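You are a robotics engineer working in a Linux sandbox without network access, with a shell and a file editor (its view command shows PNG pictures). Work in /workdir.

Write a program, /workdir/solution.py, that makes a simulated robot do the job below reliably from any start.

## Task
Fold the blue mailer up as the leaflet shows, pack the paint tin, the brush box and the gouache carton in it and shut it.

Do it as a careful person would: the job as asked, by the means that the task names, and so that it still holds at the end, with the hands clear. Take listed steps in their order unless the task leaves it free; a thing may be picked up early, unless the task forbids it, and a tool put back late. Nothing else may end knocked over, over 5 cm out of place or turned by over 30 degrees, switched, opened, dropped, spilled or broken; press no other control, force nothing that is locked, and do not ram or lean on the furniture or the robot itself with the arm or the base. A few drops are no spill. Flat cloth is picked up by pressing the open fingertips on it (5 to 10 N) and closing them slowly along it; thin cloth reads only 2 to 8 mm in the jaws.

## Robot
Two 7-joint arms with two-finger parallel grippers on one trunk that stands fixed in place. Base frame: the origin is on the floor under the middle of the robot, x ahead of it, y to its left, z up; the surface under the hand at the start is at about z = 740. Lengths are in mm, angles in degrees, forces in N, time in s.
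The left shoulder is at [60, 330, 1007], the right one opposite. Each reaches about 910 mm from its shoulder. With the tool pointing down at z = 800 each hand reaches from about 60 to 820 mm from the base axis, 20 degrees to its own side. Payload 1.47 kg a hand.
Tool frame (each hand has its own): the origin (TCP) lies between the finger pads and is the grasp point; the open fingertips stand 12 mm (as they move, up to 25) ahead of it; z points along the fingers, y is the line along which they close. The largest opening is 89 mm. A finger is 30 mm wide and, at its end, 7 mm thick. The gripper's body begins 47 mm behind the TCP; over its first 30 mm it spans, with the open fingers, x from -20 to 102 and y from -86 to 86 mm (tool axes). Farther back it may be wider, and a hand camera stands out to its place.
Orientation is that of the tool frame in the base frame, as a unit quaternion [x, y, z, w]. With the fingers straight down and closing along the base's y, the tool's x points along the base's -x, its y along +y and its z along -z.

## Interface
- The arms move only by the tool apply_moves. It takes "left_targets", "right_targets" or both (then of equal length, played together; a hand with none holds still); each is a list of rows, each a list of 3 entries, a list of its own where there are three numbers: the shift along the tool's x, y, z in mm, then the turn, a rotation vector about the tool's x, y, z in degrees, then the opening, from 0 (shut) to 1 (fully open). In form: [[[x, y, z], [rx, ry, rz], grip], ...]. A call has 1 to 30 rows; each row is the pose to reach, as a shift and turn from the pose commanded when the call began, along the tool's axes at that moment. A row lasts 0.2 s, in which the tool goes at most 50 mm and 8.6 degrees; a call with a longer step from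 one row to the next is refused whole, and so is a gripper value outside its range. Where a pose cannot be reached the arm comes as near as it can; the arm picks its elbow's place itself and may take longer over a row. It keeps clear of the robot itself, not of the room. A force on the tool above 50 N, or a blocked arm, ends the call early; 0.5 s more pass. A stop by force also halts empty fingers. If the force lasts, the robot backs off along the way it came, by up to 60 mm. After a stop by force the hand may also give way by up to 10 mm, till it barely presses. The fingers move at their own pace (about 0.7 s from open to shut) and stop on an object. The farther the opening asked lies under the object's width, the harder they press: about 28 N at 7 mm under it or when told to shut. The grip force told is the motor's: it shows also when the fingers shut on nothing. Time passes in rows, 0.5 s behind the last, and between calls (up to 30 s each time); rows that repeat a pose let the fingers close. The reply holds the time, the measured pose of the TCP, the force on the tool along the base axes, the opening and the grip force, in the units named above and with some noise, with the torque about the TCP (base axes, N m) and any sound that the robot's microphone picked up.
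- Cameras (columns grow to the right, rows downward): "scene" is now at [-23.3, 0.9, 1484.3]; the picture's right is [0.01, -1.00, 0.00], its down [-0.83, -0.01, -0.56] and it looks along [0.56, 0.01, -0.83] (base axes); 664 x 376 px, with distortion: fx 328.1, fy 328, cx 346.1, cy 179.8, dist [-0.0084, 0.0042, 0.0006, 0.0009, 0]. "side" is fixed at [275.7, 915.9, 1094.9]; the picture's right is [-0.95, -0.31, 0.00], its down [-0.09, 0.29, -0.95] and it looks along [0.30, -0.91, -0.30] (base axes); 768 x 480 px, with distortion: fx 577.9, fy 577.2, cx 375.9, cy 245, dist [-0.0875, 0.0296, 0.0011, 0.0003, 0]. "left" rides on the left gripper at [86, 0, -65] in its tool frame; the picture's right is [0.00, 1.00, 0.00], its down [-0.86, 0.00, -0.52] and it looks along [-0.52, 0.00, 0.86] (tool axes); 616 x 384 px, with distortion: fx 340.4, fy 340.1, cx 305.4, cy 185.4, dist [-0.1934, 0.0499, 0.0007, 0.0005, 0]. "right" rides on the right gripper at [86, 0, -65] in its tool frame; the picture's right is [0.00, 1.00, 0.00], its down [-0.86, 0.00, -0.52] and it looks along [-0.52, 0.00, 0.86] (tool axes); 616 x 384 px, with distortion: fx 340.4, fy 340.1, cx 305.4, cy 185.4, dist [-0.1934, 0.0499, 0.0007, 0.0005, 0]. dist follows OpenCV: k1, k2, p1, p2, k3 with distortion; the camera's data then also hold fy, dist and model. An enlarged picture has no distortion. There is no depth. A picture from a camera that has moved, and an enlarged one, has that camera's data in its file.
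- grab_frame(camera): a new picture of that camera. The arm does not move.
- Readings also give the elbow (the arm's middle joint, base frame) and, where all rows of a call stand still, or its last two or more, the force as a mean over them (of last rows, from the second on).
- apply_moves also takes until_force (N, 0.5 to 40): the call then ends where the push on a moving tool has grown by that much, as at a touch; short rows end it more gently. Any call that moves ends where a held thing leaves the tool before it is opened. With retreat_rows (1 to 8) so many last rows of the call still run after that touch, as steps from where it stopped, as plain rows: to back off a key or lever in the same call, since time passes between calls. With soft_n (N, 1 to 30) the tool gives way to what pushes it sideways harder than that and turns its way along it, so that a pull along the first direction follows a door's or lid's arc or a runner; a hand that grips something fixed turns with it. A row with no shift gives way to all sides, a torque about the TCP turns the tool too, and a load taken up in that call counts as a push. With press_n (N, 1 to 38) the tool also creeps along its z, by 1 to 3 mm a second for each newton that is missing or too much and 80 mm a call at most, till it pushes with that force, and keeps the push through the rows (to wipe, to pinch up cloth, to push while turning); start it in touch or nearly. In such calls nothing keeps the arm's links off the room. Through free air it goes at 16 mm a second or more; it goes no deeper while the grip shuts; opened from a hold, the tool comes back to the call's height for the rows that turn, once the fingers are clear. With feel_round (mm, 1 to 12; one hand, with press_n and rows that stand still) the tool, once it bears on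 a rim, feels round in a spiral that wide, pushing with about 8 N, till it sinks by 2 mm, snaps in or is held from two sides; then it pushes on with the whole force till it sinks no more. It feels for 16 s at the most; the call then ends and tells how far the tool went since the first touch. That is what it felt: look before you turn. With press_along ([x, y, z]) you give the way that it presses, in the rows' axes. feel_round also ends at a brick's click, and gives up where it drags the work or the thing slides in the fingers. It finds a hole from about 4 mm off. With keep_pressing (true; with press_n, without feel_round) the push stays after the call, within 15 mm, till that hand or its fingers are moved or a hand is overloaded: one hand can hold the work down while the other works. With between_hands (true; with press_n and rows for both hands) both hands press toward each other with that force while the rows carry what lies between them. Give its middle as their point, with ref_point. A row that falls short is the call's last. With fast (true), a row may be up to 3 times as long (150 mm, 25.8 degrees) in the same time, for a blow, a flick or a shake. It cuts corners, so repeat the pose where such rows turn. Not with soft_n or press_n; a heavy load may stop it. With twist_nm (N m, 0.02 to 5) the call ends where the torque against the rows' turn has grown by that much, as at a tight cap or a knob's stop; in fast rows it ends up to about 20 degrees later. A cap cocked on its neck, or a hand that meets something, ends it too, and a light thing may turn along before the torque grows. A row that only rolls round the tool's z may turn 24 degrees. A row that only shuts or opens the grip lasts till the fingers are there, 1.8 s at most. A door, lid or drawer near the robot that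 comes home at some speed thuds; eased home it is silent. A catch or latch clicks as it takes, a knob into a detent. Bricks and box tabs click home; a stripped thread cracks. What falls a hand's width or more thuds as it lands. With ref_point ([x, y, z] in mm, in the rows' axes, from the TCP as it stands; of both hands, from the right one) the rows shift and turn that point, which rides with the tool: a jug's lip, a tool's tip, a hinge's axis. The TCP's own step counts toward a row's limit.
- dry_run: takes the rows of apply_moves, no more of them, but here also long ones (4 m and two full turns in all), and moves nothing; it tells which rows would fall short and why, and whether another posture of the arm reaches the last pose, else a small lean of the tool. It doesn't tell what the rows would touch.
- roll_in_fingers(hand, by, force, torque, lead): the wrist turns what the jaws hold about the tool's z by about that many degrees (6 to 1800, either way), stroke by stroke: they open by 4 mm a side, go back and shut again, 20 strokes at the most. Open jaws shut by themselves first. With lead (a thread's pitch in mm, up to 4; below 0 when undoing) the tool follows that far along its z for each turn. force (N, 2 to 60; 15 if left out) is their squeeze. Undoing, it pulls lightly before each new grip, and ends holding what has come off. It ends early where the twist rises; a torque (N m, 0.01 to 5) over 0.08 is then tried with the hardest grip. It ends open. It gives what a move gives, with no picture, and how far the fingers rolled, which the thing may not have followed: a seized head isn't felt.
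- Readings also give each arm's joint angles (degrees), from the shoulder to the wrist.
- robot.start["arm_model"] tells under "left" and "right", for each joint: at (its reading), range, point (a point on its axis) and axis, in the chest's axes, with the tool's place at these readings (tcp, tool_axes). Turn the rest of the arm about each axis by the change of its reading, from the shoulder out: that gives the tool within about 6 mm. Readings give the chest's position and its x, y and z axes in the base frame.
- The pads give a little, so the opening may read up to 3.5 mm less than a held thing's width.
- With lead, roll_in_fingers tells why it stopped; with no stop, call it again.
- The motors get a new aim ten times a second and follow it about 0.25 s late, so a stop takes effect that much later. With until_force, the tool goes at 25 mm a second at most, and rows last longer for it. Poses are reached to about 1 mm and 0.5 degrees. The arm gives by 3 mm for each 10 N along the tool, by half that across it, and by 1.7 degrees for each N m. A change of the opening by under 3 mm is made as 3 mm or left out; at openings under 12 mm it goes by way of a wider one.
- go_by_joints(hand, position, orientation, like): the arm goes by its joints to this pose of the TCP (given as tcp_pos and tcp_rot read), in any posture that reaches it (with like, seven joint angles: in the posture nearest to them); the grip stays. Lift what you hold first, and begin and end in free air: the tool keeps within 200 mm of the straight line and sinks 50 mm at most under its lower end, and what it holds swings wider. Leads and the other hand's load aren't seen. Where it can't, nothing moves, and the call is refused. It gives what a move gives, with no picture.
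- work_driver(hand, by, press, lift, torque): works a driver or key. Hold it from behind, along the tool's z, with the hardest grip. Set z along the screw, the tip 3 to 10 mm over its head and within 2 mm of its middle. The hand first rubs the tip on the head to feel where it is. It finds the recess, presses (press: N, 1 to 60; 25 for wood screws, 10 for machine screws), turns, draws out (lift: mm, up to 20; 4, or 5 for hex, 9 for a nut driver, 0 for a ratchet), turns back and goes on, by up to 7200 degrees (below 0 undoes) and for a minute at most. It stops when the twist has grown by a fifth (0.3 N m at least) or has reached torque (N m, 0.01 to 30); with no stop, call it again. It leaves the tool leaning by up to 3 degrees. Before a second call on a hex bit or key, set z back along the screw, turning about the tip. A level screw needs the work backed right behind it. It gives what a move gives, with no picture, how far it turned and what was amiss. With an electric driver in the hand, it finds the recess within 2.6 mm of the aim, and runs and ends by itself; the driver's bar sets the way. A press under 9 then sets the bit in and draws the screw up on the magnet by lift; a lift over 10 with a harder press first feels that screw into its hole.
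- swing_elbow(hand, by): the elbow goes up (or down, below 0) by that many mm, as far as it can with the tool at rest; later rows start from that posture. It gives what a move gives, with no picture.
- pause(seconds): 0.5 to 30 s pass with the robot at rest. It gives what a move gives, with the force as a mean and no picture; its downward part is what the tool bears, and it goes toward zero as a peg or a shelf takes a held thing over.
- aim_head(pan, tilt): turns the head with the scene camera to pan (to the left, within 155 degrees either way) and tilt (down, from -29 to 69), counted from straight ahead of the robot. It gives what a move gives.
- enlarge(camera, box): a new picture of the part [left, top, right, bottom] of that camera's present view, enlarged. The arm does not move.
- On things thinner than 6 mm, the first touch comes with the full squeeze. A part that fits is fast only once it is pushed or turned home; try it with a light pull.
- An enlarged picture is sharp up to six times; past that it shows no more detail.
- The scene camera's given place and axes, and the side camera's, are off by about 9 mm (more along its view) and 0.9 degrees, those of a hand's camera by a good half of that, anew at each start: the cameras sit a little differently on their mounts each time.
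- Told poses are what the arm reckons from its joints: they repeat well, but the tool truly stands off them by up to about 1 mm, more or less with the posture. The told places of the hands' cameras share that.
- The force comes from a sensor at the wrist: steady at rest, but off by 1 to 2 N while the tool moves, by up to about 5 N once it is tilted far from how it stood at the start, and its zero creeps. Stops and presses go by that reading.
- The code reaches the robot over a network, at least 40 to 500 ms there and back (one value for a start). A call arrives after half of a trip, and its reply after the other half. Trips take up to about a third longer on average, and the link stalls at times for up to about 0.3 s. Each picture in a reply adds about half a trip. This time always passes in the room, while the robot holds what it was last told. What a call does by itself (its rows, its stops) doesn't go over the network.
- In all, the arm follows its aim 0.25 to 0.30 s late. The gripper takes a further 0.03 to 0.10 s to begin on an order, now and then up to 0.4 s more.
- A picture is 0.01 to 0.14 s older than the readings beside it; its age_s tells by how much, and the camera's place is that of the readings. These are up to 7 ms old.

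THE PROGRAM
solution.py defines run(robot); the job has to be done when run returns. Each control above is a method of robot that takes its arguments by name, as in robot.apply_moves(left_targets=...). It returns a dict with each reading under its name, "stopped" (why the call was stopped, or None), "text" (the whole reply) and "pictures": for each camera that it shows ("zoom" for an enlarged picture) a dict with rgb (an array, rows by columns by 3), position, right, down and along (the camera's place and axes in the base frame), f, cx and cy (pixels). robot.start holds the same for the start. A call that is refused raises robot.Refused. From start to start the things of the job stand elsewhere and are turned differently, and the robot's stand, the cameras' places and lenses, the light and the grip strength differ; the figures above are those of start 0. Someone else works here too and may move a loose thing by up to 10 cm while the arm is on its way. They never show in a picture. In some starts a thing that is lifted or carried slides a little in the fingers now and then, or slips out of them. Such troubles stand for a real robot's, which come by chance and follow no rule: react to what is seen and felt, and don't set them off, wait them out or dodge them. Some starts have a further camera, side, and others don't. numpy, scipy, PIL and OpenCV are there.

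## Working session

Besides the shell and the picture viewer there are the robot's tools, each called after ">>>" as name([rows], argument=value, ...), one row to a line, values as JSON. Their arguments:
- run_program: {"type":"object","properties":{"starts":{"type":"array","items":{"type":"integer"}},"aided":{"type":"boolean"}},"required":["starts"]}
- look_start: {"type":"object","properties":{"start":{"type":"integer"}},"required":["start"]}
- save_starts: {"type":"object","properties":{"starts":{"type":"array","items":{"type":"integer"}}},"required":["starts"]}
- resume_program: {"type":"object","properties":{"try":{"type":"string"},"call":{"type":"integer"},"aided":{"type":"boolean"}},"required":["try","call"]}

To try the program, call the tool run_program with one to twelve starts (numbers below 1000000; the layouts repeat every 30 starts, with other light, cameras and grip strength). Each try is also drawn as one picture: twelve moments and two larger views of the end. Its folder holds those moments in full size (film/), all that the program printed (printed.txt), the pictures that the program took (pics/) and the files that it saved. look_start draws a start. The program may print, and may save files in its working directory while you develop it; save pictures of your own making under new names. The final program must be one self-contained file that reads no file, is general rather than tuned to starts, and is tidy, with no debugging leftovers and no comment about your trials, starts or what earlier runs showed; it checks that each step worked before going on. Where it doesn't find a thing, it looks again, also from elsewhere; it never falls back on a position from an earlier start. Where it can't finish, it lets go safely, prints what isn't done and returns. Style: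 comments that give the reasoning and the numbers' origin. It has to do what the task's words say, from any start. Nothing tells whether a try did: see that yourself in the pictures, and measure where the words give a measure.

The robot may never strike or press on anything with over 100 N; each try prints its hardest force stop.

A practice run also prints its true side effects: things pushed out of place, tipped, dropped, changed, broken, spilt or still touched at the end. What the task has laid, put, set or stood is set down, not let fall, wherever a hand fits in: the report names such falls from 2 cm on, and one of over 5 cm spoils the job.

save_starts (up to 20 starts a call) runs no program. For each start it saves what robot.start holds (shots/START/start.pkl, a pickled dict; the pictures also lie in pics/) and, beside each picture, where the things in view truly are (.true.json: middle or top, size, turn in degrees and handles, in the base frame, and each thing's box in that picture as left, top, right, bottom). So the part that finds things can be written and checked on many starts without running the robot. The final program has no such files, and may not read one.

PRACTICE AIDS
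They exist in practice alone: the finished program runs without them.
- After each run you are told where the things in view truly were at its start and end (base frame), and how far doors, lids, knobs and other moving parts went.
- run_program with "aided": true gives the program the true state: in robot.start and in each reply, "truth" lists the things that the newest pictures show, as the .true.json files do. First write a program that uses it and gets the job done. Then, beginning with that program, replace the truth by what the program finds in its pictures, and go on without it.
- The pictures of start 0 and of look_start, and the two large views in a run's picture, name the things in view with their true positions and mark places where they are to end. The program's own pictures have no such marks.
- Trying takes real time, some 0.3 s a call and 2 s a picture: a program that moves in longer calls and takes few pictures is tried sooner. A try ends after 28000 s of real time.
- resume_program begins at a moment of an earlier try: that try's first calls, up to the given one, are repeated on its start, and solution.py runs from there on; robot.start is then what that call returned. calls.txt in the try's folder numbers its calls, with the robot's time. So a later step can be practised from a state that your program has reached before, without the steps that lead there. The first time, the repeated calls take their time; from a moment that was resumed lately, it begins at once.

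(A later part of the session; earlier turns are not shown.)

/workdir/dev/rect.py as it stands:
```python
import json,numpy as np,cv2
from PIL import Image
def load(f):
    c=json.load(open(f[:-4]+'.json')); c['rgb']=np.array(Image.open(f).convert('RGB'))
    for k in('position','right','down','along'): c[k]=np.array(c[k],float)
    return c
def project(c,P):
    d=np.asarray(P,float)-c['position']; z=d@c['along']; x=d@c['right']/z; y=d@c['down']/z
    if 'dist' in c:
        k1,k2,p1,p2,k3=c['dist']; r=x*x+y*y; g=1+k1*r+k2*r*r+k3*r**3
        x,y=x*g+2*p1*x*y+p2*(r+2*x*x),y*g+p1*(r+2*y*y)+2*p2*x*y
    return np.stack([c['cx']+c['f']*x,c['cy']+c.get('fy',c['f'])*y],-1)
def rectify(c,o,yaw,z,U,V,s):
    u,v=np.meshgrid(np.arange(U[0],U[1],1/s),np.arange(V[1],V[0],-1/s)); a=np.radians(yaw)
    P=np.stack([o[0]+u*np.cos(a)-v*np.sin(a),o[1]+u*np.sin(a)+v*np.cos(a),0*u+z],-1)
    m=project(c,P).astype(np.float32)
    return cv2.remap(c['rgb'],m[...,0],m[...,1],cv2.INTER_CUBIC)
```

>>> resume_program(try="039_start0", call=62, aided=true)

```text
start 0: the program ran to its end; ended at 246 s after 34 calls; force stops 0; side effects: kit mailer front is still touched; picture: runs/040_start0/film.png
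truly, at the start (base frame, mm): blue mailer middle [510.0, 226.0, 741.0], turned -120.0 degrees; paint tin middle [546.0, -226.0, 757.0], turned -57.0 degrees; blue mailer inside top [514.0, 224.0, 743.0], turned -120.0 degrees; brush box middle [480.0, -268.0, 757.0], turned -57.0 degrees; gouache carton middle [424.0, -304.0, 757.0], turned -57.0 degrees; blue mailer right front ear middle [365.0, 163.0, 741.0], turned to -0.0 degrees (shut 90.0, open 0.0); blue mailer right outer wall middle [441.0, 107.0, 741.0], turned to 0.0 degrees (shut 90.0, open 0.0); blue mailer right wall top middle [422.0, 74.0, 741.0], turned to 0.0 degrees (shut 90.0, open 0.0); blue mailer front wall middle [427.0, 274.0, 741.0], turned to 0.0 degrees (shut 90.0, open 0.0); goods board middle [487.0, -264.0, 744.0], turned -57.0 degrees; blue mailer right inner wall middle [404.0, 42.0, 741.0], turned to 0.0 degrees (shut 90.0, open 0.0); blue mailer right back ear middle [529.0, 69.0, 741.0], turned to 0.0 degrees (shut 90.0, open 0.0); blue mailer back wall middle [594.0, 178.0, 741.0], turned to -0.0 degrees (shut 90.0, open 0.0); blue mailer left front ear middle [492.0, 384.0, 741.0], turned to -0.0 degrees (shut 90.0, open 0.0); blue mailer left outer wall middle [579.0, 346.0, 741.0], turned to 0.0 degrees (shut 90.0, open 0.0); blue mailer right lid wing middle [617.0, 29.0, 741.0], turned to 0.0 degrees (shut 90.0, open 0.0)
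truly, at the end (base frame, mm): blue mailer middle [460.0, 150.0, 743.0], turned -72.0 degrees; paint tin middle [546.0, -226.0, 757.0], turned -57.0 degrees; blue mailer inside top [464.0, 152.0, 744.0], turned -72.0 degrees; brush box middle [480.0, -268.0, 757.0], turned -57.0 degrees; gouache carton middle [424.0, -304.0, 757.0], turned -57.0 degrees; blue mailer front wall middle [401.0, 131.0, 777.0], turned to 89.5 degrees (shut 90.0, open 0.0); blue mailer left wall top middle [430.0, 246.0, 812.0], turned to 82.3 degrees (shut 90.0, open 0.0); blue mailer right front ear middle [459.0, 45.0, 777.0], turned to 89.5 degrees (shut 90.0, open 0.0); blue mailer right wall top middle [492.0, 55.0, 812.0], turned to 82.7 degrees (shut 90.0, open 0.0); blue mailer right inner wall middle [490.0, 59.0, 779.0], turned to 96.6 degrees (shut 90.0, open 0.0); blue mailer right outer wall middle [492.0, 52.0, 778.0], turned to 89.6 degrees (shut 90.0, open 0.0); blue mailer left inner wall middle [430.0, 242.0, 778.0], turned to 97.1 degrees (shut 90.0, open 0.0); blue mailer left outer wall middle [428.0, 249.0, 777.0], turned to 89.6 degrees (shut 90.0, open 0.0); blue mailer left front ear middle [397.0, 235.0, 776.0], turned to 89.6 degrees (shut 90.0, open 0.0); blue mailer left lid wing middle [498.0, 287.0, 869.0], turned to 0.4 degrees (shut 90.0, open 0.0); blue mailer left back ear middle [462.0, 256.0, 775.0], turned to 89.5 degrees (shut 90.0, open 0.0)
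truly, parts that move: blue mailer right front ear turns from 90 (shut) to 0 (open) degrees: -0 at the start, -0.2 to 140 on the way, 89.5 at the end; blue mailer right outer wall turns from 90 (shut) to 0 (open) degrees: 0 at the start, 0 to 89.7 on the way, 89.6 at the end; blue mailer right wall top turns from 90 (shut) to 0 (open) degrees: 0 at the start, 0 to 93.8 on the way, 82.7 at the end; blue mailer front wall turns from 90 (shut) to 0 (open) degrees: 0 at the start, 0 to 105.2 on the way, 89.5 at the end; blue mailer right inner wall turns from 90 (shut) to 0 (open) degrees: 0 at the start, 0 to 101.4 on the way, 96.6 at the end; blue mailer right back ear turns from 90 (shut) to 0 (open) degrees: 0 at the start, -72.1 to 139.4 on the way, 89.5 at the end; blue mailer back wall turns from 90 (shut) to 0 (open) degrees: -0 at the start, -0 to 88.3 on the way, 88.3 at the end; blue mailer left front ear turns from 90 (shut) to 0 (open) degrees: -0 at the start, -0 to 142.3 on the way, 89.6 at the end
start | BW=88 FW=90 L=-13 RBE=90 RFE=90 RIW=97 RLW=-1 ROW=90 RWT=83 | [489, 271, 742] -110 t1 | l -46,-62,47 F0,-0,0 | r 99,-15,13 F0,-1,-0
carried | BW=88 FW=89 L=-13 LBE=-38 LWT=1 RFE=90 RIW=97 ROW=90 RWT=83 | [459, 150, 742] -72 t0 | l -45,-62,47 F1,-0,1
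[9.6, -15.8, 15.8, 145.4, 5.3, 49.7, 129.4]
[-42.7, -25.8, -0.2, 166.7, 44.2, 69.5, 127.6]
pinch g=2.7/25N | BW=88 FW=89 L=-13 LWT=1 RBE=90 RFE=90 RIW=97 ROW=90 RWT=83 | [459, 151, 742] -72 t1 | l -224,-100,106 F-0,0,-0 | r 45,-61,47 F-1,-0,-1
ear -1 | BW=88 FW=89 LBE=-38 LFE=142 LWT=1 RBE=90 RFE=90 RIW=97 ROW=90 RWT=83 | [459, 151, 742] -72 t1 | l -72,-19,13 F-1,2,0 | r 45,-61,47 F-0,-1,-1
rel | BW=88 FW=89 LFE=84 LWT=1 RBE=90 RFE=90 RIW=97 ROW=90 RWT=83 | [459, 151, 742] -72 t1 | l -204,-23,46 F-1,1,0 | r 45,-61,47 F-0,-0,-0
ear 1 | BW=88 FW=89 LBE=139 LFE=84 LWT=1 RBE=90 RFE=90 RIW=97 ROW=90 RWT=83 | [460, 151, 743] -72 t1 | l -72,19,13 F-1,-0,-0 | r 45,-61,47 F0,1,-0
rel | FW=89 LBE=82 LFE=84 LWT=1 RBE=90 RFE=90 RIW=97 ROW=90 RWT=83 | [460, 151, 742] -72 t1 | l -204,23,46 F-1,1,-0 | r 45,-61,47 F-0,-0,-0
under | BW=88 FW=89 LFE=84 LWT=1 RBE=90 RFE=90 RIW=97 ROW=90 RWT=83 | [460, 150, 751] -72 t5 | l -237,-15,7 F-1,1,-0 | r 50,-61,53 F0,-0,-1
down | BW=88 FW=89 LFE=83 LIW=4 LOW=8 LWT=4 RBE=90 RFE=90 RIW=97 ROW=90 RWT=83 | [459, 151, 743] -72 t1 | l -237,-15,7 F-1,1,-1 | r 46,-61,48 F2,-1,0
up | FW=89 LFE=89 LIW=6 LOW=85 LWT=6 RBE=90 RFE=90 RIW=97 ROW=90 RWT=83 | [460, 151, 743] -72 t1 | l -108,-15,125 F-1,1,0 | r 45,-61,48 F0,-1,-1
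over | FW=89 LBE=89 LFE=89 LIW=11 LOW=88 LWT=81 RFE=90 RIW=97 ROW=90 RWT=83 | [460, 151, 743] -72 t1 | l -96,-15,68 F0,-0,3 | r 45,-61,47 F-0,0,-1
down | FW=89 LBE=89 LFE=90 LIW=40 LOW=89 LWT=98 RBE=90 RFE=90 RIW=97 ROW=90 RWT=83 | [460, 151, 743] -72 t1 | l -99,-15,26 F1,1,2 | r 45,-61,47 F-0,-1,-2
sq g=9.7/2N | FW=89 LBE=90 LFE=90 LIW=104 LOW=90 LWT=77 RBE=90 RFE=90 RIW=97 ROW=90 RWT=83 | [460, 150, 743] -72 t1 | l -99,-15,25 F-2,0,0 | r 46,-61,48 F2,-1,-1
   STOP stopped in row 5 (left hand): the held thing left the tool; the commanded pose is now the measured one
push g=10.0/2N | FW=90 LBE=90 LFE=90 LIW=98 LOW=90 LWT=82 RBE=90 RFE=90 RIW=97 ROW=90 RWT=83 | [460, 150, 743] -72 t1 | l -100,-15,17 F-1,1,0 | r 46,-61,48 F2,-1,-1
free | FW=90 LBE=90 LFE=90 LIW=97 LOW=90 LWT=82 RFE=90 RIW=97 ROW=90 RWT=83 | [460, 150, 743] -72 t1 | l -99,-16,106 F1,0,1 | r 46,-61,47 F-0,-0,-1
[-64.8, -47.3, 74.2, 142.7, 51.2, 64.9, 173.3]
```

```bash
cd /workdir; python - <<'E'
import sys; sys.path.insert(0,'dev')
from rect import *
c=load('shots/0/pics/000_scene.png')
im=rectify(c,(0,0),0,740,(100,500),(-400,200),1)
g=im[:,:,1].astype(int)-im[:,:,0]
for y in (-200,-100,0,100):
    r=im[200-y].astype(int); print(y,[(100+i,tuple(r[i])) for i in range(60,260,20)])
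E
```

```text
-200 [(160, (np.int64(40), np.int64(36), np.int64(32))), (180, (np.int64(62), np.int64(51), np.int64(37))), (200, (np.int64(55), np.int64(43), np.int64(28))), (220, (np.int64(62), np.int64(47), np.int64(30))), (240, (np.int64(62), np.int64(47), np.int64(29))), (260, (np.int64(61), np.int64(46), np.int64(28))), (280, (np.int64(60), np.int64(57), np.int64(43))), (300, (np.int64(108), np.int64(105), np.int64(89))), (320, (np.int64(109), np.int64(106), np.int64(88))), (340, (np.int64(108), np.int64(105), np.int64(88)))]
-100 [(160, (np.int64(51), np.int64(45), np.int64(41))), (180, (np.int64(70), np.int64(54), np.int64(38))), (200, (np.int64(72), np.int64(55), np.int64(34))), (220, (np.int64(71), np.int64(54), np.int64(33))), (240, (np.int64(78), np.int64(60), np.int64(37))), (260, (np.int64(69), np.int64(53), np.int64(31))), (280, (np.int64(50), np.int64(47), np.int64(36))), (300, (np.int64(138), np.int64(135), np.int64(114))), (320, (np.int64(136), np.int64(133), np.int64(112))), (340, (np.int64(138), np.int64(135), np.int64(114)))]
0 [(160, (np.int64(57), np.int64(52), np.int64(46))), (180, (np.int64(84), np.int64(70), np.int64(53))), (200, (np.int64(78), np.int64(62), np.int64(45))), (220, (np.int64(70), np.int64(54), np.int64(35))), (240, (np.int64(77), np.int64(62), np.int64(39))), (260, (np.int64(73), np.int64(58), np.int64(37))), (280, (np.int64(65), np.int64(61), np.int64(46))), (300, (np.int64(136), np.int64(133), np.int64(111))), (320, (np.int64(140), np.int64(138), np.int64(116))), (340, (np.int64(142), np.int64(139), np.int64(117)))]
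100 [(160, (np.int64(66), np.int64(61), np.int64(55))), (180, (np.int64(71), np.int64(57), np.int64(44))), (200, (np.int64(76), np.int64(59), np.int64(45))), (220, (np.int64(81), np.int64(64), np.int64(43))), (240, (np.int64(89), np.int64(71), np.int64(49))), (260, (np.int64(88), np.int64(69), np.int64(47))), (280, (np.int64(60), np.int64(57), np.int64(43))), (300, (np.int64(132), np.int64(129), np.int64(108))), (320, (np.int64(136), np.int64(134), np.int64(112))), (340, (np.int64(138), np.int64(136), np.int64(116)))]
```

```bash
cd /workdir; ls; ls dev runs | head -100; cat dev/base.py
```

```text
dev
pics
runs
shots
solution.py
start0
view
dev:
base.py
e1.py
e2.py
e3.py
e4.py
e5.py
e6.py
e7.py
e8.py
e9.py
fitk.py
lay.py
mk.sh
mont.py
out.sh
rect.py
steps.py
summ.py
t1.py

runs:
003_start0
004_start0
005_start4
006_start2
007_start2
008_start2
009_start2
010_start2
011_start2
012_start2
013_start2
014_start2
015_start0
016_start2
017_start2
018_start2
019_start2
020_start0
021_start0
022_start2
023_start0
024_start0
025_start0
026_start0
027_start0
028_start0
029_start0
030_start0
031_start0
032_start0
033_start0
034_start0
035_start0
036_start0
037_start0
038_start0
039_start0
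040_start0
import numpy as np, json, pickle, math, cv2
from scipy.spatial.transform import Rotation as Rot
from PIL import Image
np.set_printoptions(precision=1, suppress=True, linewidth=160)
HANDS=('left','right')
def unit(v):
    v=np.asarray(v,float); return v/np.linalg.norm(v)
def rot(axis,deg): return Rot.from_rotvec(unit(axis)*np.radians(deg)).as_matrix()
def frame(z,x):
    z=unit(z); x=np.asarray(x,float); x=unit(x-z*(x@z)); return np.column_stack([x,np.cross(z,x),z])
def rv(R): return np.degrees(Rot.from_matrix(R).as_rotvec())
ARM_MODEL={'left': {'at': [39.3, -15.33, -14.47, 122.71, -4.05, 72.09, -153.37], 'range': [[-175.0, 175.0], [-116.0, 118.0], [-175.0, 175.0], [-3.0, 181.0], [-175.0, 175.0], [-95.0, 178.0], [-175.0, 175.0]], 'point': [[60.0, 330.0, 0.0], [60.0, 330.0, 0.0], [0.0, 379.1, 282.6], [46.3, 358.2, 296.0], [361.6, 206.7, 264.9], [361.6, 206.7, 264.9], [429.8, 172.7, 168.1]], 'axis': [[0.0, 0.0, -1.0], [0.6334, 0.7739, 0.0], [0.2046, -0.1675, -0.9644], [0.4268, 0.9019, -0.0661], [-0.8518, 0.4255, 0.3057], [0.4472, 0.8944, 0.0011], [-0.0022, -0.0002, 1.0]], 'slides': [False, False, False, False, False, False, False], 'tcp': [430.1, 172.7, 18.3], 'tool_axes': [[-1.0, -0.0012, -0.0022], [-0.0012, 1.0, 0.0002], [0.0022, 0.0002, -1.0]]}, 'right': {'at': [47.53, -26.19, -25.11, 127.88, -11.11, 76.37, -152.65], 'range': [[-175.0, 175.0], [-116.0, 118.0], [-175.0, 175.0], [-3.0, 181.0], [-175.0, 175.0], [-95.0, 178.0], [-175.0, 175.0]], 'point': [[60.0, -330.0, 0.0], [60.0, -330.0, 0.0], [-27.3, -425.4, 262.9], [17.9, -409.0, 283.9], [336.3, -261.0, 277.2], [336.3, -261.0, 277.2], [403.8, -226.0, 180.2]], 'axis': [[0.0, 0.0, 1.0], [-0.7377, 0.6752, 0.0], [-0.298, -0.3256, 0.8973], [-0.4109, 0.8922, 0.1873], [0.8631, 0.4469, -0.2354], [-0.4598, 0.888, 0.0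], [0.0002, 0.0001, -1.0]], 'slides': [False, False, False, False, False, False, False], 'tcp': [403.8, -226.0, 30.4], 'tool_axes': [[-1.0, -0.0004, -0.0002], [-0.0004, 1.0, 0.0001], [0.0002, 0.0001, -1.0]]}}
class Arm:
    def __init__(s,h):
        m=ARM_MODEL[h]; s.at=np.array(m['at']); s.lo,s.hi=np.array(m['range']).T
        s.pt=np.array(m['point'])+[0,0,1007.]; s.ax=np.array([unit(a) for a in m['axis']]); s.tcp=np.array(m['tcp'])+[0,0,1007.]; s.R0=np.array(m['tool_axes']).T
    def fk(s,q):
        R=np.eye(3); t=np.zeros(3); P=[]; A=[]
        Rs=Rot.from_rotvec(s.ax*np.radians(q-s.at)[:,None]).as_matrix()
        for i in range(7):
            P.append(R@s.pt[i]+t); A.append(R@s.ax[i]); t=t+R@(s.pt[i]-Rs[i]@s.pt[i]); R=R@Rs[i]
        return R@s.tcp+t,R@s.R0,np.array(P),np.array(A)
    def solve(s,p,R,q,w3=None):
        q=np.array(q,float)
        for it in range(60):
            x,Q,P,A=s.fk(q); e=np.r_[p-x,200*Rot.from_matrix(R@Q.T).as_rotvec()]
            if np.linalg.norm(e)<0.5: return q
            J=np.vstack([np.cross(A,x-P).T,200*A.T])
            if w3 is not None: J[:,2]=0
            d=np.degrees(J.T@np.linalg.solve(J@J.T+100*np.eye(6),e)); q=q+d*min(1,25/abs(d).max())
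            q[6]=(q[6]+180)%360-180; q[:6]=np.clip(q,s.lo,s.hi)[:6]
        return None
    def ik(s,p,R):
        best=None
        for j3 in (0,-25,25,-50,50):
            d=p-s.pt[0]; j1=np.degrees(np.arctan2(d[1],d[0]))*s.ax[0][2]
            q=s.solve(p,R,[j1,0,j3,100,0,70,0],w3=0)
            if q is None: continue
            m=min((q-s.lo).min(),(s.hi-q).min()); c=abs(j3)*0.5+max(0,25-m)*2+max(0,-400-s.fk(q)[2][3][1])
            if best is None or c<best[0]: best=(c,q)
        return None if best is None else best[1]
class Bot:
    def __init__(s,robot):
        s.r=robot; s.last=robot.start; s.cmd={}; s.grip={}; s.arm={}
        for h in HANDS:
            s.arm[h]=Arm(h); s.sync(h); s.grip[h]=min(1,s.last[h+'_opening']/88.8)
    def pose(s,h): return np.array(s.last[h+'_tcp_pos'],float),Rot.from_quat(s.last[h+'_tcp_rot']).as_matrix()
    def sync(s,h): s.cmd[h]=s.pose(h)
    def force(s,h): return np.array(s.last[h+'_force'])
    def rows(s,h,way,step,turn):
        p,R=s.cmd[h]; g=s.grip[h]; out=[]
        for w in way:
            q=p if w[0] is None else np.asarray(w[0],float); Q=R if w[1] is None else w[1]
            if len(w)>2 and w[2] is not None: g=w[2]
            d=Rot.from_matrix(R.T@Q).as_rotvec()
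            n=max(1,math.ceil(np.linalg.norm(q-p)/step-1e-6),math.ceil(np.degrees(np.linalg.norm(d))/turn-1e-6))
            out.append([n,p,R,q,d,g]); p,R=q,Q
        return out
    def move(s,left=None,right=None,step=40,turn=8,**kw):
        W={h:w for h,w in zip(HANDS,(left,right)) if w is not None}
        S={h:s.rows(h,w,step,turn) for h,w in W.items()}
        m=max(len(x) for x in S.values()); P={h:[] for h in S}
        for i in range(m):
            n=max(x[i][0] for x in S.values() if i<len(x))
            for h,x in S.items():
                if i<len(x):
                    _,p,R,q,d,g=x[i]
                    P[h]+=[(p+(q-p)*k/n,R@Rot.from_rotvec(d*k/n).as_matrix(),g) for k in range(1,n+1)]
                else: P[h]+=[P[h][-1]]*n
        N=len(next(iter(P.values())))
        for a in range(0,N,30):
            args={}
            for h in P:
                p0,R0=s.cmd[h]
                args[h+'_targets']=[[[float(x) for x in R0.T@(p-p0)],[float(x) for x in rv(R0.T@R)],float(g)] for p,R,g in P[h][a:a+30]]
            s.last=s.r.apply_moves(**args,**kw)
            for h in P:
                p,R,g=P[h][min(a+30,N)-1]; s.cmd[h]=(p,R); s.grip[h]=g
            if s.last['stopped'] or 'press_n' in kw or 'soft_n' in kw:
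                if s.last['stopped']: print('   STOP',s.last['stopped'][:200]) if 'as much as was asked' not in s.last['stopped'] else None
                for h in P: s.sync(h)
                if s.last['stopped']: break
            for h in P:
                e=np.linalg.norm(s.pose(h)[0]-s.cmd[h][0]); ea=np.linalg.norm(rv(s.pose(h)[1].T@s.cmd[h][1]))
                if e>30 or ea>8 or (h+' hand out of reach') in s.last['text']:
                    print('   OFF',h,round(e),round(ea),[l for l in s.last['text'].split('\n') if not l.startswith(('left_','right_','chest','head','time'))],s.last[h+'_joint angles']); s.sync(h); raise SystemExit
            s.notes()
        return s.last
    def go(s,h,*way,**kw): return s.move(**{h:list(way)},**kw)
    def joints(s,h,p,R,like=None):
        if like is None: like=s.arm[h].ik(p,R)
        kw={} if like is None else {'like':[float(x) for x in like]}
        s.last=s.r.go_by_joints(hand=h,position=[float(x) for x in p],orientation=[float(x) for x in Rot.from_matrix(R).as_quat()],**kw)
        s.cmd[h]=(np.array(p,float),R); s.notes()
    def notes(s):
        for l in s.last['text'].split('\n'):
            if ('hardest press' in l and l!=getattr(s,'hp','')) or 'sound' in l or 'hear' in l or 'click' in l: print('   NOTE',l[:150],s.last['time_s'])
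            if 'hardest press' in l: s.hp=l
    def press(s,h,n=15,along=None,rows=4):
        d=s.cmd[h][1].T@(DOWN if along is None else along)
        return s.go(h,*[(None,None)]*rows,press_n=n,keep_pressing=True,press_along=[float(x) for x in d])
    def truth(s): return {t['name'].replace('blue mailer ',''):t for t in s.last.get('truth',[])}
    def angles(s):
        T=s.truth(); m=T.get('blue mailer')
        ab=lambda n:''.join(w[0] for w in n.split()).upper()
        return ' '.join(sorted(f"{ab(n)}={t['now']:.0f}" for n,t in T.items() if 'now' in t and abs(t['now'])>0.6))+(f" | {[int(x) for x in m['centre']]} {m['yaw']:.0f} t{m['tilt']}" if m else '')
    def zoom(s,cam,P,half):
        c=s.r.start['pictures'].get(cam) if cam in('side',) and cam in s.r.start.get('pictures',{}) else None
        if c is None: c=s.r.grab_frame(camera=cam)['pictures'][cam]
        d=np.asarray(P,float)-c['position']; z=d@c['along']; x=c['cx']+c['f']*(d@c['right'])/z; y=c['cy']+c['f']*(d@c['down'])/z
        H,W=c['rgb'].shape[:2]; w=min(half*c['f']/z,W/2); hh=w*H/W
        x=np.clip(x,w,W-w); y=np.clip(y,hh,H-hh)
        r=s.r.enlarge(camera=cam,box=[int(x-w),int(y-hh),int(x+w),int(y+hh)]); return r['pictures']['zoom']
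DOWN=np.array([0,0,-1.]); UP=-DOWN

TIP=24.0
class Mail:
    def __init__(s,c,yaw): s.o=np.array([c[0],c[1],740.]); s.R=rot(UP,yaw); s.u,s.v=s.R[:,0],s.R[:,1]
    def __call__(s,u,v,w): return s.o+s.R@np.array([u,v,w],float)
    def inv(s,p): return s.R.T@(np.asarray(p)-s.o)
    def tool(s,tip,z,x,g=None,off=(0,0,TIP)):
        R=s.R@frame(z,x); return (s(*tip)-R@np.array(off,float),R,g)
def mail(b):
    m=b.truth()['blue mailer']; return Mail(m['centre'],m['yaw'])
def tipof(b,M,h,off=(0,0,TIP)):
    p,R=b.pose(h); return M.inv(p+R@np.array(off,float))
def rep(b,M,tag=''):
    f=lambda x:','.join(f'{a:.0f}' for a in x)
    print(tag,'|',b.angles(),*[f"| {h[0]} {f(tipof(b,M,h))} F{f(M.R.T@b.force(h))}" for h in HANDS if np.linalg.norm(tipof(b,M,h))<300])
sd=lambda a:math.sin(math.radians(a)); cd=lambda a:math.cos(math.radians(a))
FULL=88.8
def tipz(g): return 12-42.04+math.sqrt(55**2-(g/2-8.9)**2)
S=(None,None)
def st(b,h): return f"g={b.last[h+'_opening']:.1f}/{b.last[h+'_grip_force']:.0f}N"
def balls(arm,q,g=0):
    p,R,P,A=arm.fk(q); out=[]
    bend=P[4]-A[4]*342.5*np.sign(A[4]@(P[4]-P[3])); top=P[6]-R[:,2]*110
    for a,c,r in ((P[0],P[2],62),(P[3]-A[3]*40,P[3]+A[3]*40,62),(P[3],bend,58),(bend,P[4],52),(P[4]-A[5]*40,P[4]+A[5]*40,52),(top,P[6],46)):
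        n=int(np.linalg.norm(c-a)/40)+2; out+=[(*(a+(c-a)*t),r) for t in np.linspace(0,1,n)]
    k=36+g*32
    for x,y,z,r in ((0,0,-120,42),(0,-18,-80,38),(0,18,-80,38),(-36,0,-100,28),(0,k,-45,20),(0,-k,-45,20),(0,g*44+6,-12,18),(0,-g*44-6,-12,18),(0,g*44,10,16),(0,-g*44,10,16),(86,0,-65,25),(55,0,-70,22)):
        out.append((*(p+R@[x,y,z]),r))
    return np.array(out)
def gap(A,B): return (np.linalg.norm(A[:,None,:3]-B[None,:,:3],axis=2)-A[:,None,3]-B[None,:,3]).min()
```

```bash
cd /workdir; cat dev/steps.py; cat dev/e8.py; cat dev/mk.sh dev/out.sh; tail -5 runs/040_start0/calls.txt
```

```text
FOLD=Mail((490,270),-110)
def wall(M,U,a,g,r=34,x=-1,dw=0):
    return M.tool((U,-61.5-r*cd(a),1.5+r*sd(a)+dw),[0,cd(a),-sd(a)],[x,0,0],g)
def margin(arm,q): return min((q-arm.lo).min(),(arm.hi-q).min())
def holder_pose(M,U,sg,w,v=35,az=90,lean=6):
    """sg: +1 leans to the right, -1 to the left; (U,v,w) is the middle of the lower finger's edge"""
    d=np.array([sg*sd(az),cd(az),0]); x=np.array([-sg*cd(az),sd(az),0]); z=-d*sd(lean)+DOWN*cd(lean)
    y=np.cross(z,x); return M.tool((U,v,w),z,x,0,off=(0,-6.3*np.sign(y[2]),24))
def folder_pose(M,U,fx,v,w,t=0): return M.tool((U,v,w),[0,sd(t),-cd(t)],[fx,0,0],0,off=(0,-6.3*fx,24))
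def roles(b,M):
    best=(-999,)
    for F,H,sg in (('right','left',-1),('left','right',1)):
        for U in (45,-45):
            qh=b.arm[H].ik(*holder_pose(M,U,sg,3)[:2]); hi=b.arm[H].ik(*holder_pose(M,U,sg,90)[:2])
            if qh is None or hi is None: continue
            for fx in (1,-1):
                qf=[b.arm[F].ik(*folder_pose(M,U,fx,*x)[:2]) for x in ((-138,0,0),(-46,60,25),(-150,90,0))]
                if any(q is None for q in qf): continue
                g=min(gap(balls(b.arm[H],qh),balls(b.arm[F],q)) for q in qf); m=min(margin(b.arm[H],qh),margin(b.arm[H],hi),*[margin(b.arm[F],q) for q in qf])
                c=min(g,40)+min(30,m)
                if c>best[0]: best=(c,F,H,U,sg,fx,round(g),round(m))
    return best
def touch(b,h,P):
    b.go(h,P,step=1.5,until_force=2)
def bear(b,h,n,side=np.zeros(3)):
    """lean on the table by position until the force is n"""
    p,R=b.cmd[h]; f0=b.force(h)[2]-1; D=n/4
    for i in range(3):
        b.go(h,(p+DOWN*D+side,R),S,S,step=3); f=b.force(h)[2]-f0
        if abs(f-n)<3: break
        D*=np.clip(n/max(f,1),0.5,2)
def front(b):
    M=mail(b); c,F,H,U,sg,fx,g,m=roles(b,M); print(F,U,fx,g,m)
    Hp=lambda w,v=35: holder_pose(M,U,sg,w,v); Fp=lambda v,w,t=0: folder_pose(M,U,fx,v,w,t)
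    b.joints(F,*Fp(-160,100)[:2]); b.joints(H,*Hp(90)[:2])
    b.move(**{H:[Hp(10)],F:[Fp(-138,7)]})
    touch(b,H,Hp(-12)); touch(b,F,Fp(-138,-15))
    w0=tipof(b,M,F)[2]
    b.press(H,30,rows=8); rep(b,M,'hold')
    arc=lambda a,r=57,t=0: Fp(-61.5-r*cd(a)-1.5*sd(a),w0+(r+np.interp(a,[40,70],[4,0]))*sd(a),t)
    b.go(F,Fp(-136,w0-1.2),Fp(-119,w0-1.2),S,step=2.5); rep(b,M,'push'); b.go(F,*[arc(a) for a in range(5,21,5)],step=2.5); rep(b,M,'20'); b.go(F,*[arc(a) for a in range(25,41,5)],step=2.5); rep(b,M,'40')
    if b.truth()['front wall']['now']<15: raise SystemExit
    b.go(F,*[arc(a,np.interp(a,[40,70],[57,58]),np.interp(a,[50,90],[0,25])) for a in range(45,106,5)],*[S]*15,step=6); rep(b,M,'105')
    b.go(F,Fp(-110,70,25),Fp(-130,130,10),step=20); rep(b,M,'rel')
    b.go(H,Hp(30),Hp(110))
    b.joints('right',*PARK['right'])
PARK={'right':(np.array([450,-130,1000.]),frame(DOWN,[0,1,0])),'left':(np.array([380,560,1000.]),frame(DOWN,[0,-1,0]))}
def settle(b,h,P,n=2,lim=15):
    for i in range(n):
        e=np.clip(P[0]-b.pose(h)[0],-lim,lim); b.go(h,(b.cmd[h][0]+e,None),S,step=10)
RG=46
def grab(b,h='left',U=-45):
    M=mail(b)
    b.joints(h,*wall(M,U,72,0.8,130)[:2])
    b.go(h,wall(M,U,72,0.8,100),wall(M,U,72,0.8,40),S); b.go(h,(None,None,0)); rep(b,M,'pinch '+st(b,h))
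    b.go(h,wall(M,U,80,0,48),wall(FOLD,U,80,0,48),wall(FOLD,U,90,0,RG),step=25,turn=6); M=FOLD; rep(b,M,'carried')
def wing(M,th,lam,om,g=0,r=15,s=55,sg=1,shift=(0,0,0)):
    c=np.array([sg*91.7,61.5+68.5*cd(th),1.5+68.5*sd(th)]); l=np.array([0,cd(lam),sd(lam)]); n=np.array([0,-sd(lam),cd(lam)])
    e=np.array([sg*cd(om),0,0])+n*sd(om); m=-np.array([sg*sd(om),0,0])+n*cd(om)
    return M.tool(c+l*s+e*r+m*max(0,g*FULL/2-1.5)+shift,-e,l,g)
def back(b,H='left',W='right',U=-45,TH=158):
    M=FOLD
    b.joints(W,*wing(M,0,0,40,0.45,shift=(90,0,80))[:2])
    b.move(**{H:[wall(M,U,60,0,RG,dw=60)],W:[wing(M,0,0,40,0.45,shift=(90,0,-2))]}); rep(b,M,'lift')
    b.go(W,wing(M,0,0,40,0.45,shift=(25,0,-2)),step=15); rep(b,M,'under')
    b.move(**{H:[wall(M,U,95,0,RG-1)],W:[wing(M,0,0,40,0.45)]},step=10); rep(b,M,'in')
    b.go(W,wing(M,0,0,40,0.3),wing(M,0,0,40,0.2),S,(wing(M,0,0,40,0)[0],None)); b.go(W,(None,None,0)); rep(b,M,'pinch '+st(b,W))
    P=lambda th: wing(M,th,np.interp(th,[0,40,110,TH],[0,85,90,112]),np.interp(th,[15,45],[40,0]))
    b.go(W,*[P(t) for t in range(5,46,5)],S,turn=6); rep(b,M,'45 '+st(b,W))
    b.go(W,*[P(t) for t in range(50,111,5)],S,turn=6); rep(b,M,'110 '+st(b,W))
    b.go(H,wall(M,U,57,0,RG-1)); rep(b,M,'lean')
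    b.go(W,*[P(t) for t in np.linspace(115,TH,8)],S,S,turn=6); rep(b,M,'over '+st(b,W))
    for i in range(3):
        b.last=b.r.pause(seconds=4); p,R=b.pose(W); c=M.inv(p+R@[-55,0,24]); print('est',round(180-math.degrees(math.asin((c[2]-1.5)/68.5))),end=' '); rep(b,M,'held '+st(b,W))
        e=min(c[2]-1.5-68.5*sd(TH),(28-b.force(W)[2])*0.8)
        if i<2 and e>1: b.go(W,(b.cmd[W][0]+DOWN*e,None),S,step=4); print(round(e),b.force(W))
    b.go(W,*[wing(M,t,l,0) for t,l in ((135,105),(120,95),(105,85))],wing(M,90,76,-25),*[S]*6,wing(M,90,78,0),S); rep(b,M,'back')
    b.go(H,wall(M,U,90,0,RG-1))
    b.go(W,(None,None,0.6),S,S,S); p,R=b.cmd[W]; b.go(W,(p-R[:,2]*90,R)); rep(b,M,'free')
def repinch(b,h,M,U0,U,x=1):
    b.go(h,(None,None,0.4)); b.go(h,wall(M,U,88,0.4,40,x),S); b.go(h,(None,None,0))
def side_tool(M,sg,u,v,w,lean,g=0):
    """tool leaning outward, jaws in the u-w plane, camera to the front; (u,v,w) is the tip of the inner finger's back"""
    R=M.R@frame([-sg*sd(lean),0,-cd(lean)],[0,-1,0]); side=np.sign(R[:,1]@(M.R@[-sg*cd(lean),0,sd(lean)]))
    return (M(sg*u,v,w)-R@np.array([0,side*(g/2+6.3),tipz(g)]),R,g/FULL)
def ear(b,h,M,sg,sv):
    E=lambda a,d,w=17: side_tool(M,sg,99.3+a,sv*(63-d),w,46)
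    D=-54 if sv>0 else -26; b.go(h,E(100,D,50),E(70,D),E(36,D),S)
    b.go(h,E(40,-10),E(35,17),E(19,33),E(1,40),E(-15,44),E(-32,44),step=10); b.last=b.r.pause(seconds=6); rep(b,M,f'ear {sv}')
    b.go(h,E(20,40),E(100,40,50)); rep(b,M,'rel')
def side(b,h,H,M,sg,U,x=-1):
    T=lambda u,w,lean=50,g=0,v=-15: side_tool(M,sg,u,v,w,lean,g)
    p,R=b.cmd[H]; Q=rot(M.v,-5*sg); c=M(-sg*103,0,0)
    b.move(**{h:[T(275,60),T(270,12)],H:[(c+Q@(p-c),Q@R)]}); b.go(h,T(232,12),step=20); rep(b,M,'under')
    b.go(H,(p,R)); rep(b,M,'down')
    b.go(h,*[T(102.5+128*cd(a)+1.5*sd(a),1.5+128*sd(a)) for a in range(10,91,10)],S,step=15); rep(b,M,'up')
    b.go(h,*[T(100-48*sd(c),75+48*cd(c),50*(1-c/90),min(75,c)) for c in range(0,91,15)],S,step=12); rep(b,M,'over')
    b.go(h,T(55,55,0,75),S,step=8); b.go(h,T(55,32,0,75),S,step=8); rep(b,M,'down')
    for g in (30,18,13,10): b.go(h,(None,None,g/FULL),S,S,S,S)
    rep(b,M,'sq '+st(b,h))
    b.go(h,(b.cmd[h][0]+DOWN*8,None,10/FULL),S,S,step=2); rep(b,M,'push '+st(b,h))
    b.go(h,(None,None,0.3)); b.go(h,(b.cmd[h][0]+UP*90,None)); rep(b,M,'free')
ST2=Mail((460,150),-72)
def run(robot):
    b=Bot(robot); b.grip['left']=0; M=FOLD; rep(b,M,'start')
    b.go('right',(b.cmd['right'][0]+UP*80,None)); b.go('right',(M(260,-15,200),None)); b.joints('right',np.array([450,-130,1000.]),frame(DOWN,[0,-1,0]))
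    M=ST2; b.go('left',wall(FOLD,-45,90,0,RG+2),wall(M,-45,90,0,RG+2),wall(M,-45,90,0,RG),step=25,turn=5); rep(b,M,'carried')
    b.go('left',(None,None,0.4)); b.go('left',wall(M,-45,90,0.4,130)); print(b.last['left_joint angles'])
    b.joints('left',*side_tool(M,-1,220,-100,110,46)[:2]); print(b.last['left_joint angles']); b.go('left',(None,None,0))
    h='right'; b.joints(h,*wall(M,45,88,0.5,130,1)[:2]); b.go(h,wall(M,45,88,0.5,100,1),wall(M,45,88,0.5,RG-2,1),S); b.go(h,(None,None,0)); b.go(h,wall(M,45,90,0,RG,1),S); rep(b,M,'pinch '+st(b,h))
    ear(b,'left',M,-1,-1); ear(b,'left',M,-1,1)
    side(b,'left','right',M,-1,45); print(b.last['left_joint angles'])
#!/bin/bash
cd /workdir; cat dev/base.py "$@" > solution.py
#!/bin/bash
cd /workdir; d=$(ls -d runs/* | sort -V | tail -1); echo $d; cut -c1-${1:-260} $d/printed.txt; tail -1 $d/calls.txt; ls $d/pics | grep png | grep -v '^000' | tr '\n' ' '
92 240.2 s apply_moves
93 242.2 s apply_moves
94 243.8 s apply_moves
95 244.9 s apply_moves
96 246.3 s apply_moves
```

```bash
cd /workdir; ls runs/040_start0 runs/040_start0/film; cat runs/040_start0/printed.txt | tail -20; cat dev/e7.py; cat dev/lay.py dev/rect.py dev/mont.py
```

```text
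runs/040_start0:
calls.txt
film
film.png
printed.txt
solution.py

runs/040_start0/film:
00_0s.png
01_22s.png
02_40s.png
03_58s.png
04_80s.png
05_98s.png
06_110s.png
07_137s.png
08_163s.png
09_195s.png
10_217s.png
11_246s.png
start | BW=88 FW=90 L=-13 RBE=90 RFE=90 RIW=97 RLW=-1 ROW=90 RWT=83 | [489, 271, 742] -110 t1 | l -46,-62,47 F0,-0,0 | r 99,-15,13 F0,-1,-0
carried | BW=88 FW=89 L=-13 LBE=-38 LWT=1 RFE=90 RIW=97 ROW=90 RWT=83 | [459, 150, 742] -72 t0 | l -45,-62,47 F1,-0,1
[9.6, -15.8, 15.8, 145.4, 5.3, 49.7, 129.4]
[-42.7, -25.8, -0.2, 166.7, 44.2, 69.5, 127.6]
pinch g=2.7/25N | BW=88 FW=89 L=-13 LWT=1 RBE=90 RFE=90 RIW=97 ROW=90 RWT=83 | [459, 151, 742] -72 t1 | l -224,-100,106 F-0,0,-0 | r 45,-61,47 F-1,-0,-1
ear -1 | BW=88 FW=89 LBE=-38 LFE=142 LWT=1 RBE=90 RFE=90 RIW=97 ROW=90 RWT=83 | [459, 151, 742] -72 t1 | l -72,-19,13 F-1,2,0 | r 45,-61,47 F-0,-1,-1
rel | BW=88 FW=89 LFE=84 LWT=1 RBE=90 RFE=90 RIW=97 ROW=90 RWT=83 | [459, 151, 742] -72 t1 | l -204,-23,46 F-1,1,0 | r 45,-61,47 F-0,-0,-0
ear 1 | BW=88 FW=89 LBE=139 LFE=84 LWT=1 RBE=90 RFE=90 RIW=97 ROW=90 RWT=83 | [460, 151, 743] -72 t1 | l -72,19,13 F-1,-0,-0 | r 45,-61,47 F0,1,-0
rel | FW=89 LBE=82 LFE=84 LWT=1 RBE=90 RFE=90 RIW=97 ROW=90 RWT=83 | [460, 151, 742] -72 t1 | l -204,23,46 F-1,1,-0 | r 45,-61,47 F-0,-0,-0
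under | BW=88 FW=89 LFE=84 LWT=1 RBE=90 RFE=90 RIW=97 ROW=90 RWT=83 | [460, 150, 751] -72 t5 | l -237,-15,7 F-1,1,-0 | r 50,-61,53 F0,-0,-1
down | BW=88 FW=89 LFE=83 LIW=4 LOW=8 LWT=4 RBE=90 RFE=90 RIW=97 ROW=90 RWT=83 | [459, 151, 743] -72 t1 | l -237,-15,7 F-1,1,-1 | r 46,-61,48 F2,-1,0
up | FW=89 LFE=89 LIW=6 LOW=85 LWT=6 RBE=90 RFE=90 RIW=97 ROW=90 RWT=83 | [460, 151, 743] -72 t1 | l -108,-15,125 F-1,1,0 | r 45,-61,48 F0,-1,-1
over | FW=89 LBE=89 LFE=89 LIW=11 LOW=88 LWT=81 RFE=90 RIW=97 ROW=90 RWT=83 | [460, 151, 743] -72 t1 | l -96,-15,68 F0,-0,3 | r 45,-61,47 F-0,0,-1
down | FW=89 LBE=89 LFE=90 LIW=40 LOW=89 LWT=98 RBE=90 RFE=90 RIW=97 ROW=90 RWT=83 | [460, 151, 743] -72 t1 | l -99,-15,26 F1,1,2 | r 45,-61,47 F-0,-1,-2
sq g=9.7/2N | FW=89 LBE=90 LFE=90 LIW=104 LOW=90 LWT=77 RBE=90 RFE=90 RIW=97 ROW=90 RWT=83 | [460, 150, 743] -72 t1 | l -99,-15,25 F-2,0,0 | r 46,-61,48 F2,-1,-1
   STOP stopped in row 5 (left hand): the held thing left the tool; the commanded pose is now the measured one
push g=10.0/2N | FW=90 LBE=90 LFE=90 LIW=98 LOW=90 LWT=82 RBE=90 RFE=90 RIW=97 ROW=90 RWT=83 | [460, 150, 743] -72 t1 | l -100,-15,17 F-1,1,0 | r 46,-61,48 F2,-1,-1
free | FW=90 LBE=90 LFE=90 LIW=97 LOW=90 LWT=82 RFE=90 RIW=97 ROW=90 RWT=83 | [460, 150, 743] -72 t1 | l -99,-16,106 F1,0,1 | r 46,-61,47 F-0,-0,-1
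[-64.8, -47.3, 74.2, 142.7, 51.2, 64.9, 173.3]
def run(robot):
    b=Bot(robot); M=Mail((420,520),-90); h='left'
    A=lambda w,f,g: M.tool((0,0,w),[0,-sd(f),-cd(f)],[1,0,0],g/FULL,off=(0,-g/2-6.3,tipz(g)))
    b.joints(h,*A(100,0,FULL)[:2])
    for g in (FULL,72,50,0):
        o=''
        for f in (3,20,40):
            b.go(h,A(14,f,g),S,S); b.go(h,A(-14,f,g),until_force=3)
            G=b.last['left_opening']; w=tipof(b,M,h,(0,-G/2-6.3,tipz(G)))[2]
            b.go(h,A(w-8,f,g),S,S,step=3); G2=b.last['left_opening']
            o+=f"| f{f} g{G:.1f} w{w:.1f} > g{G2:.1f} w{tipof(b,M,h,(0,-G2/2-6.3,tipz(G2)))[2]:.1f} F{b.force(h)[2]:.0f} "
            b.go(h,A(14,f,g))
        print(o)
import json,glob
def layout(s):
    T={}
    for f in glob.glob(f'/workdir/shots/{s}/pics/*.true.json'):
        for t in json.load(open(f))['things']: T[t['name']]=t
    return T
import json,numpy as np,cv2
from PIL import Image
def load(f):
    c=json.load(open(f[:-4]+'.json')); c['rgb']=np.array(Image.open(f).convert('RGB'))
    for k in('position','right','down','along'): c[k]=np.array(c[k],float)
    return c
def project(c,P):
    d=np.asarray(P,float)-c['position']; z=d@c['along']; x=d@c['right']/z; y=d@c['down']/z
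    if 'dist' in c:
        k1,k2,p1,p2,k3=c['dist']; r=x*x+y*y; g=1+k1*r+k2*r*r+k3*r**3
        x,y=x*g+2*p1*x*y+p2*(r+2*x*x),y*g+p1*(r+2*y*y)+2*p2*x*y
    return np.stack([c['cx']+c['f']*x,c['cy']+c.get('fy',c['f'])*y],-1)
def rectify(c,o,yaw,z,U,V,s):
    u,v=np.meshgrid(np.arange(U[0],U[1],1/s),np.arange(V[1],V[0],-1/s)); a=np.radians(yaw)
    P=np.stack([o[0]+u*np.cos(a)-v*np.sin(a),o[1]+u*np.sin(a)+v*np.cos(a),0*u+z],-1)
    m=project(c,P).astype(np.float32)
    return cv2.remap(c['rgb'],m[...,0],m[...,1],cv2.INTER_CUBIC)
import sys,glob
from PIL import Image, ImageDraw
# mont.py out cols width files...
out,cols,w=sys.argv[1],int(sys.argv[2]),int(sys.argv[3]); fs=sys.argv[4:]
h=int(w*0.625); rows=(len(fs)+cols-1)//cols
W=Image.new('RGB',(w*cols,h*rows))
for i,f in enumerate(fs):
    im=Image.open(f).convert('RGB'); s=min(w/im.width,h/im.height); im=im.resize((int(im.width*s),int(im.height*s)),Image.LANCZOS)
    ImageDraw.Draw(im).text((3,3),f.split('/')[-1][:-4],fill=(255,255,0))
    W.paste(im,(w*(i%cols),h*(i//cols)))
W.save(out)
```

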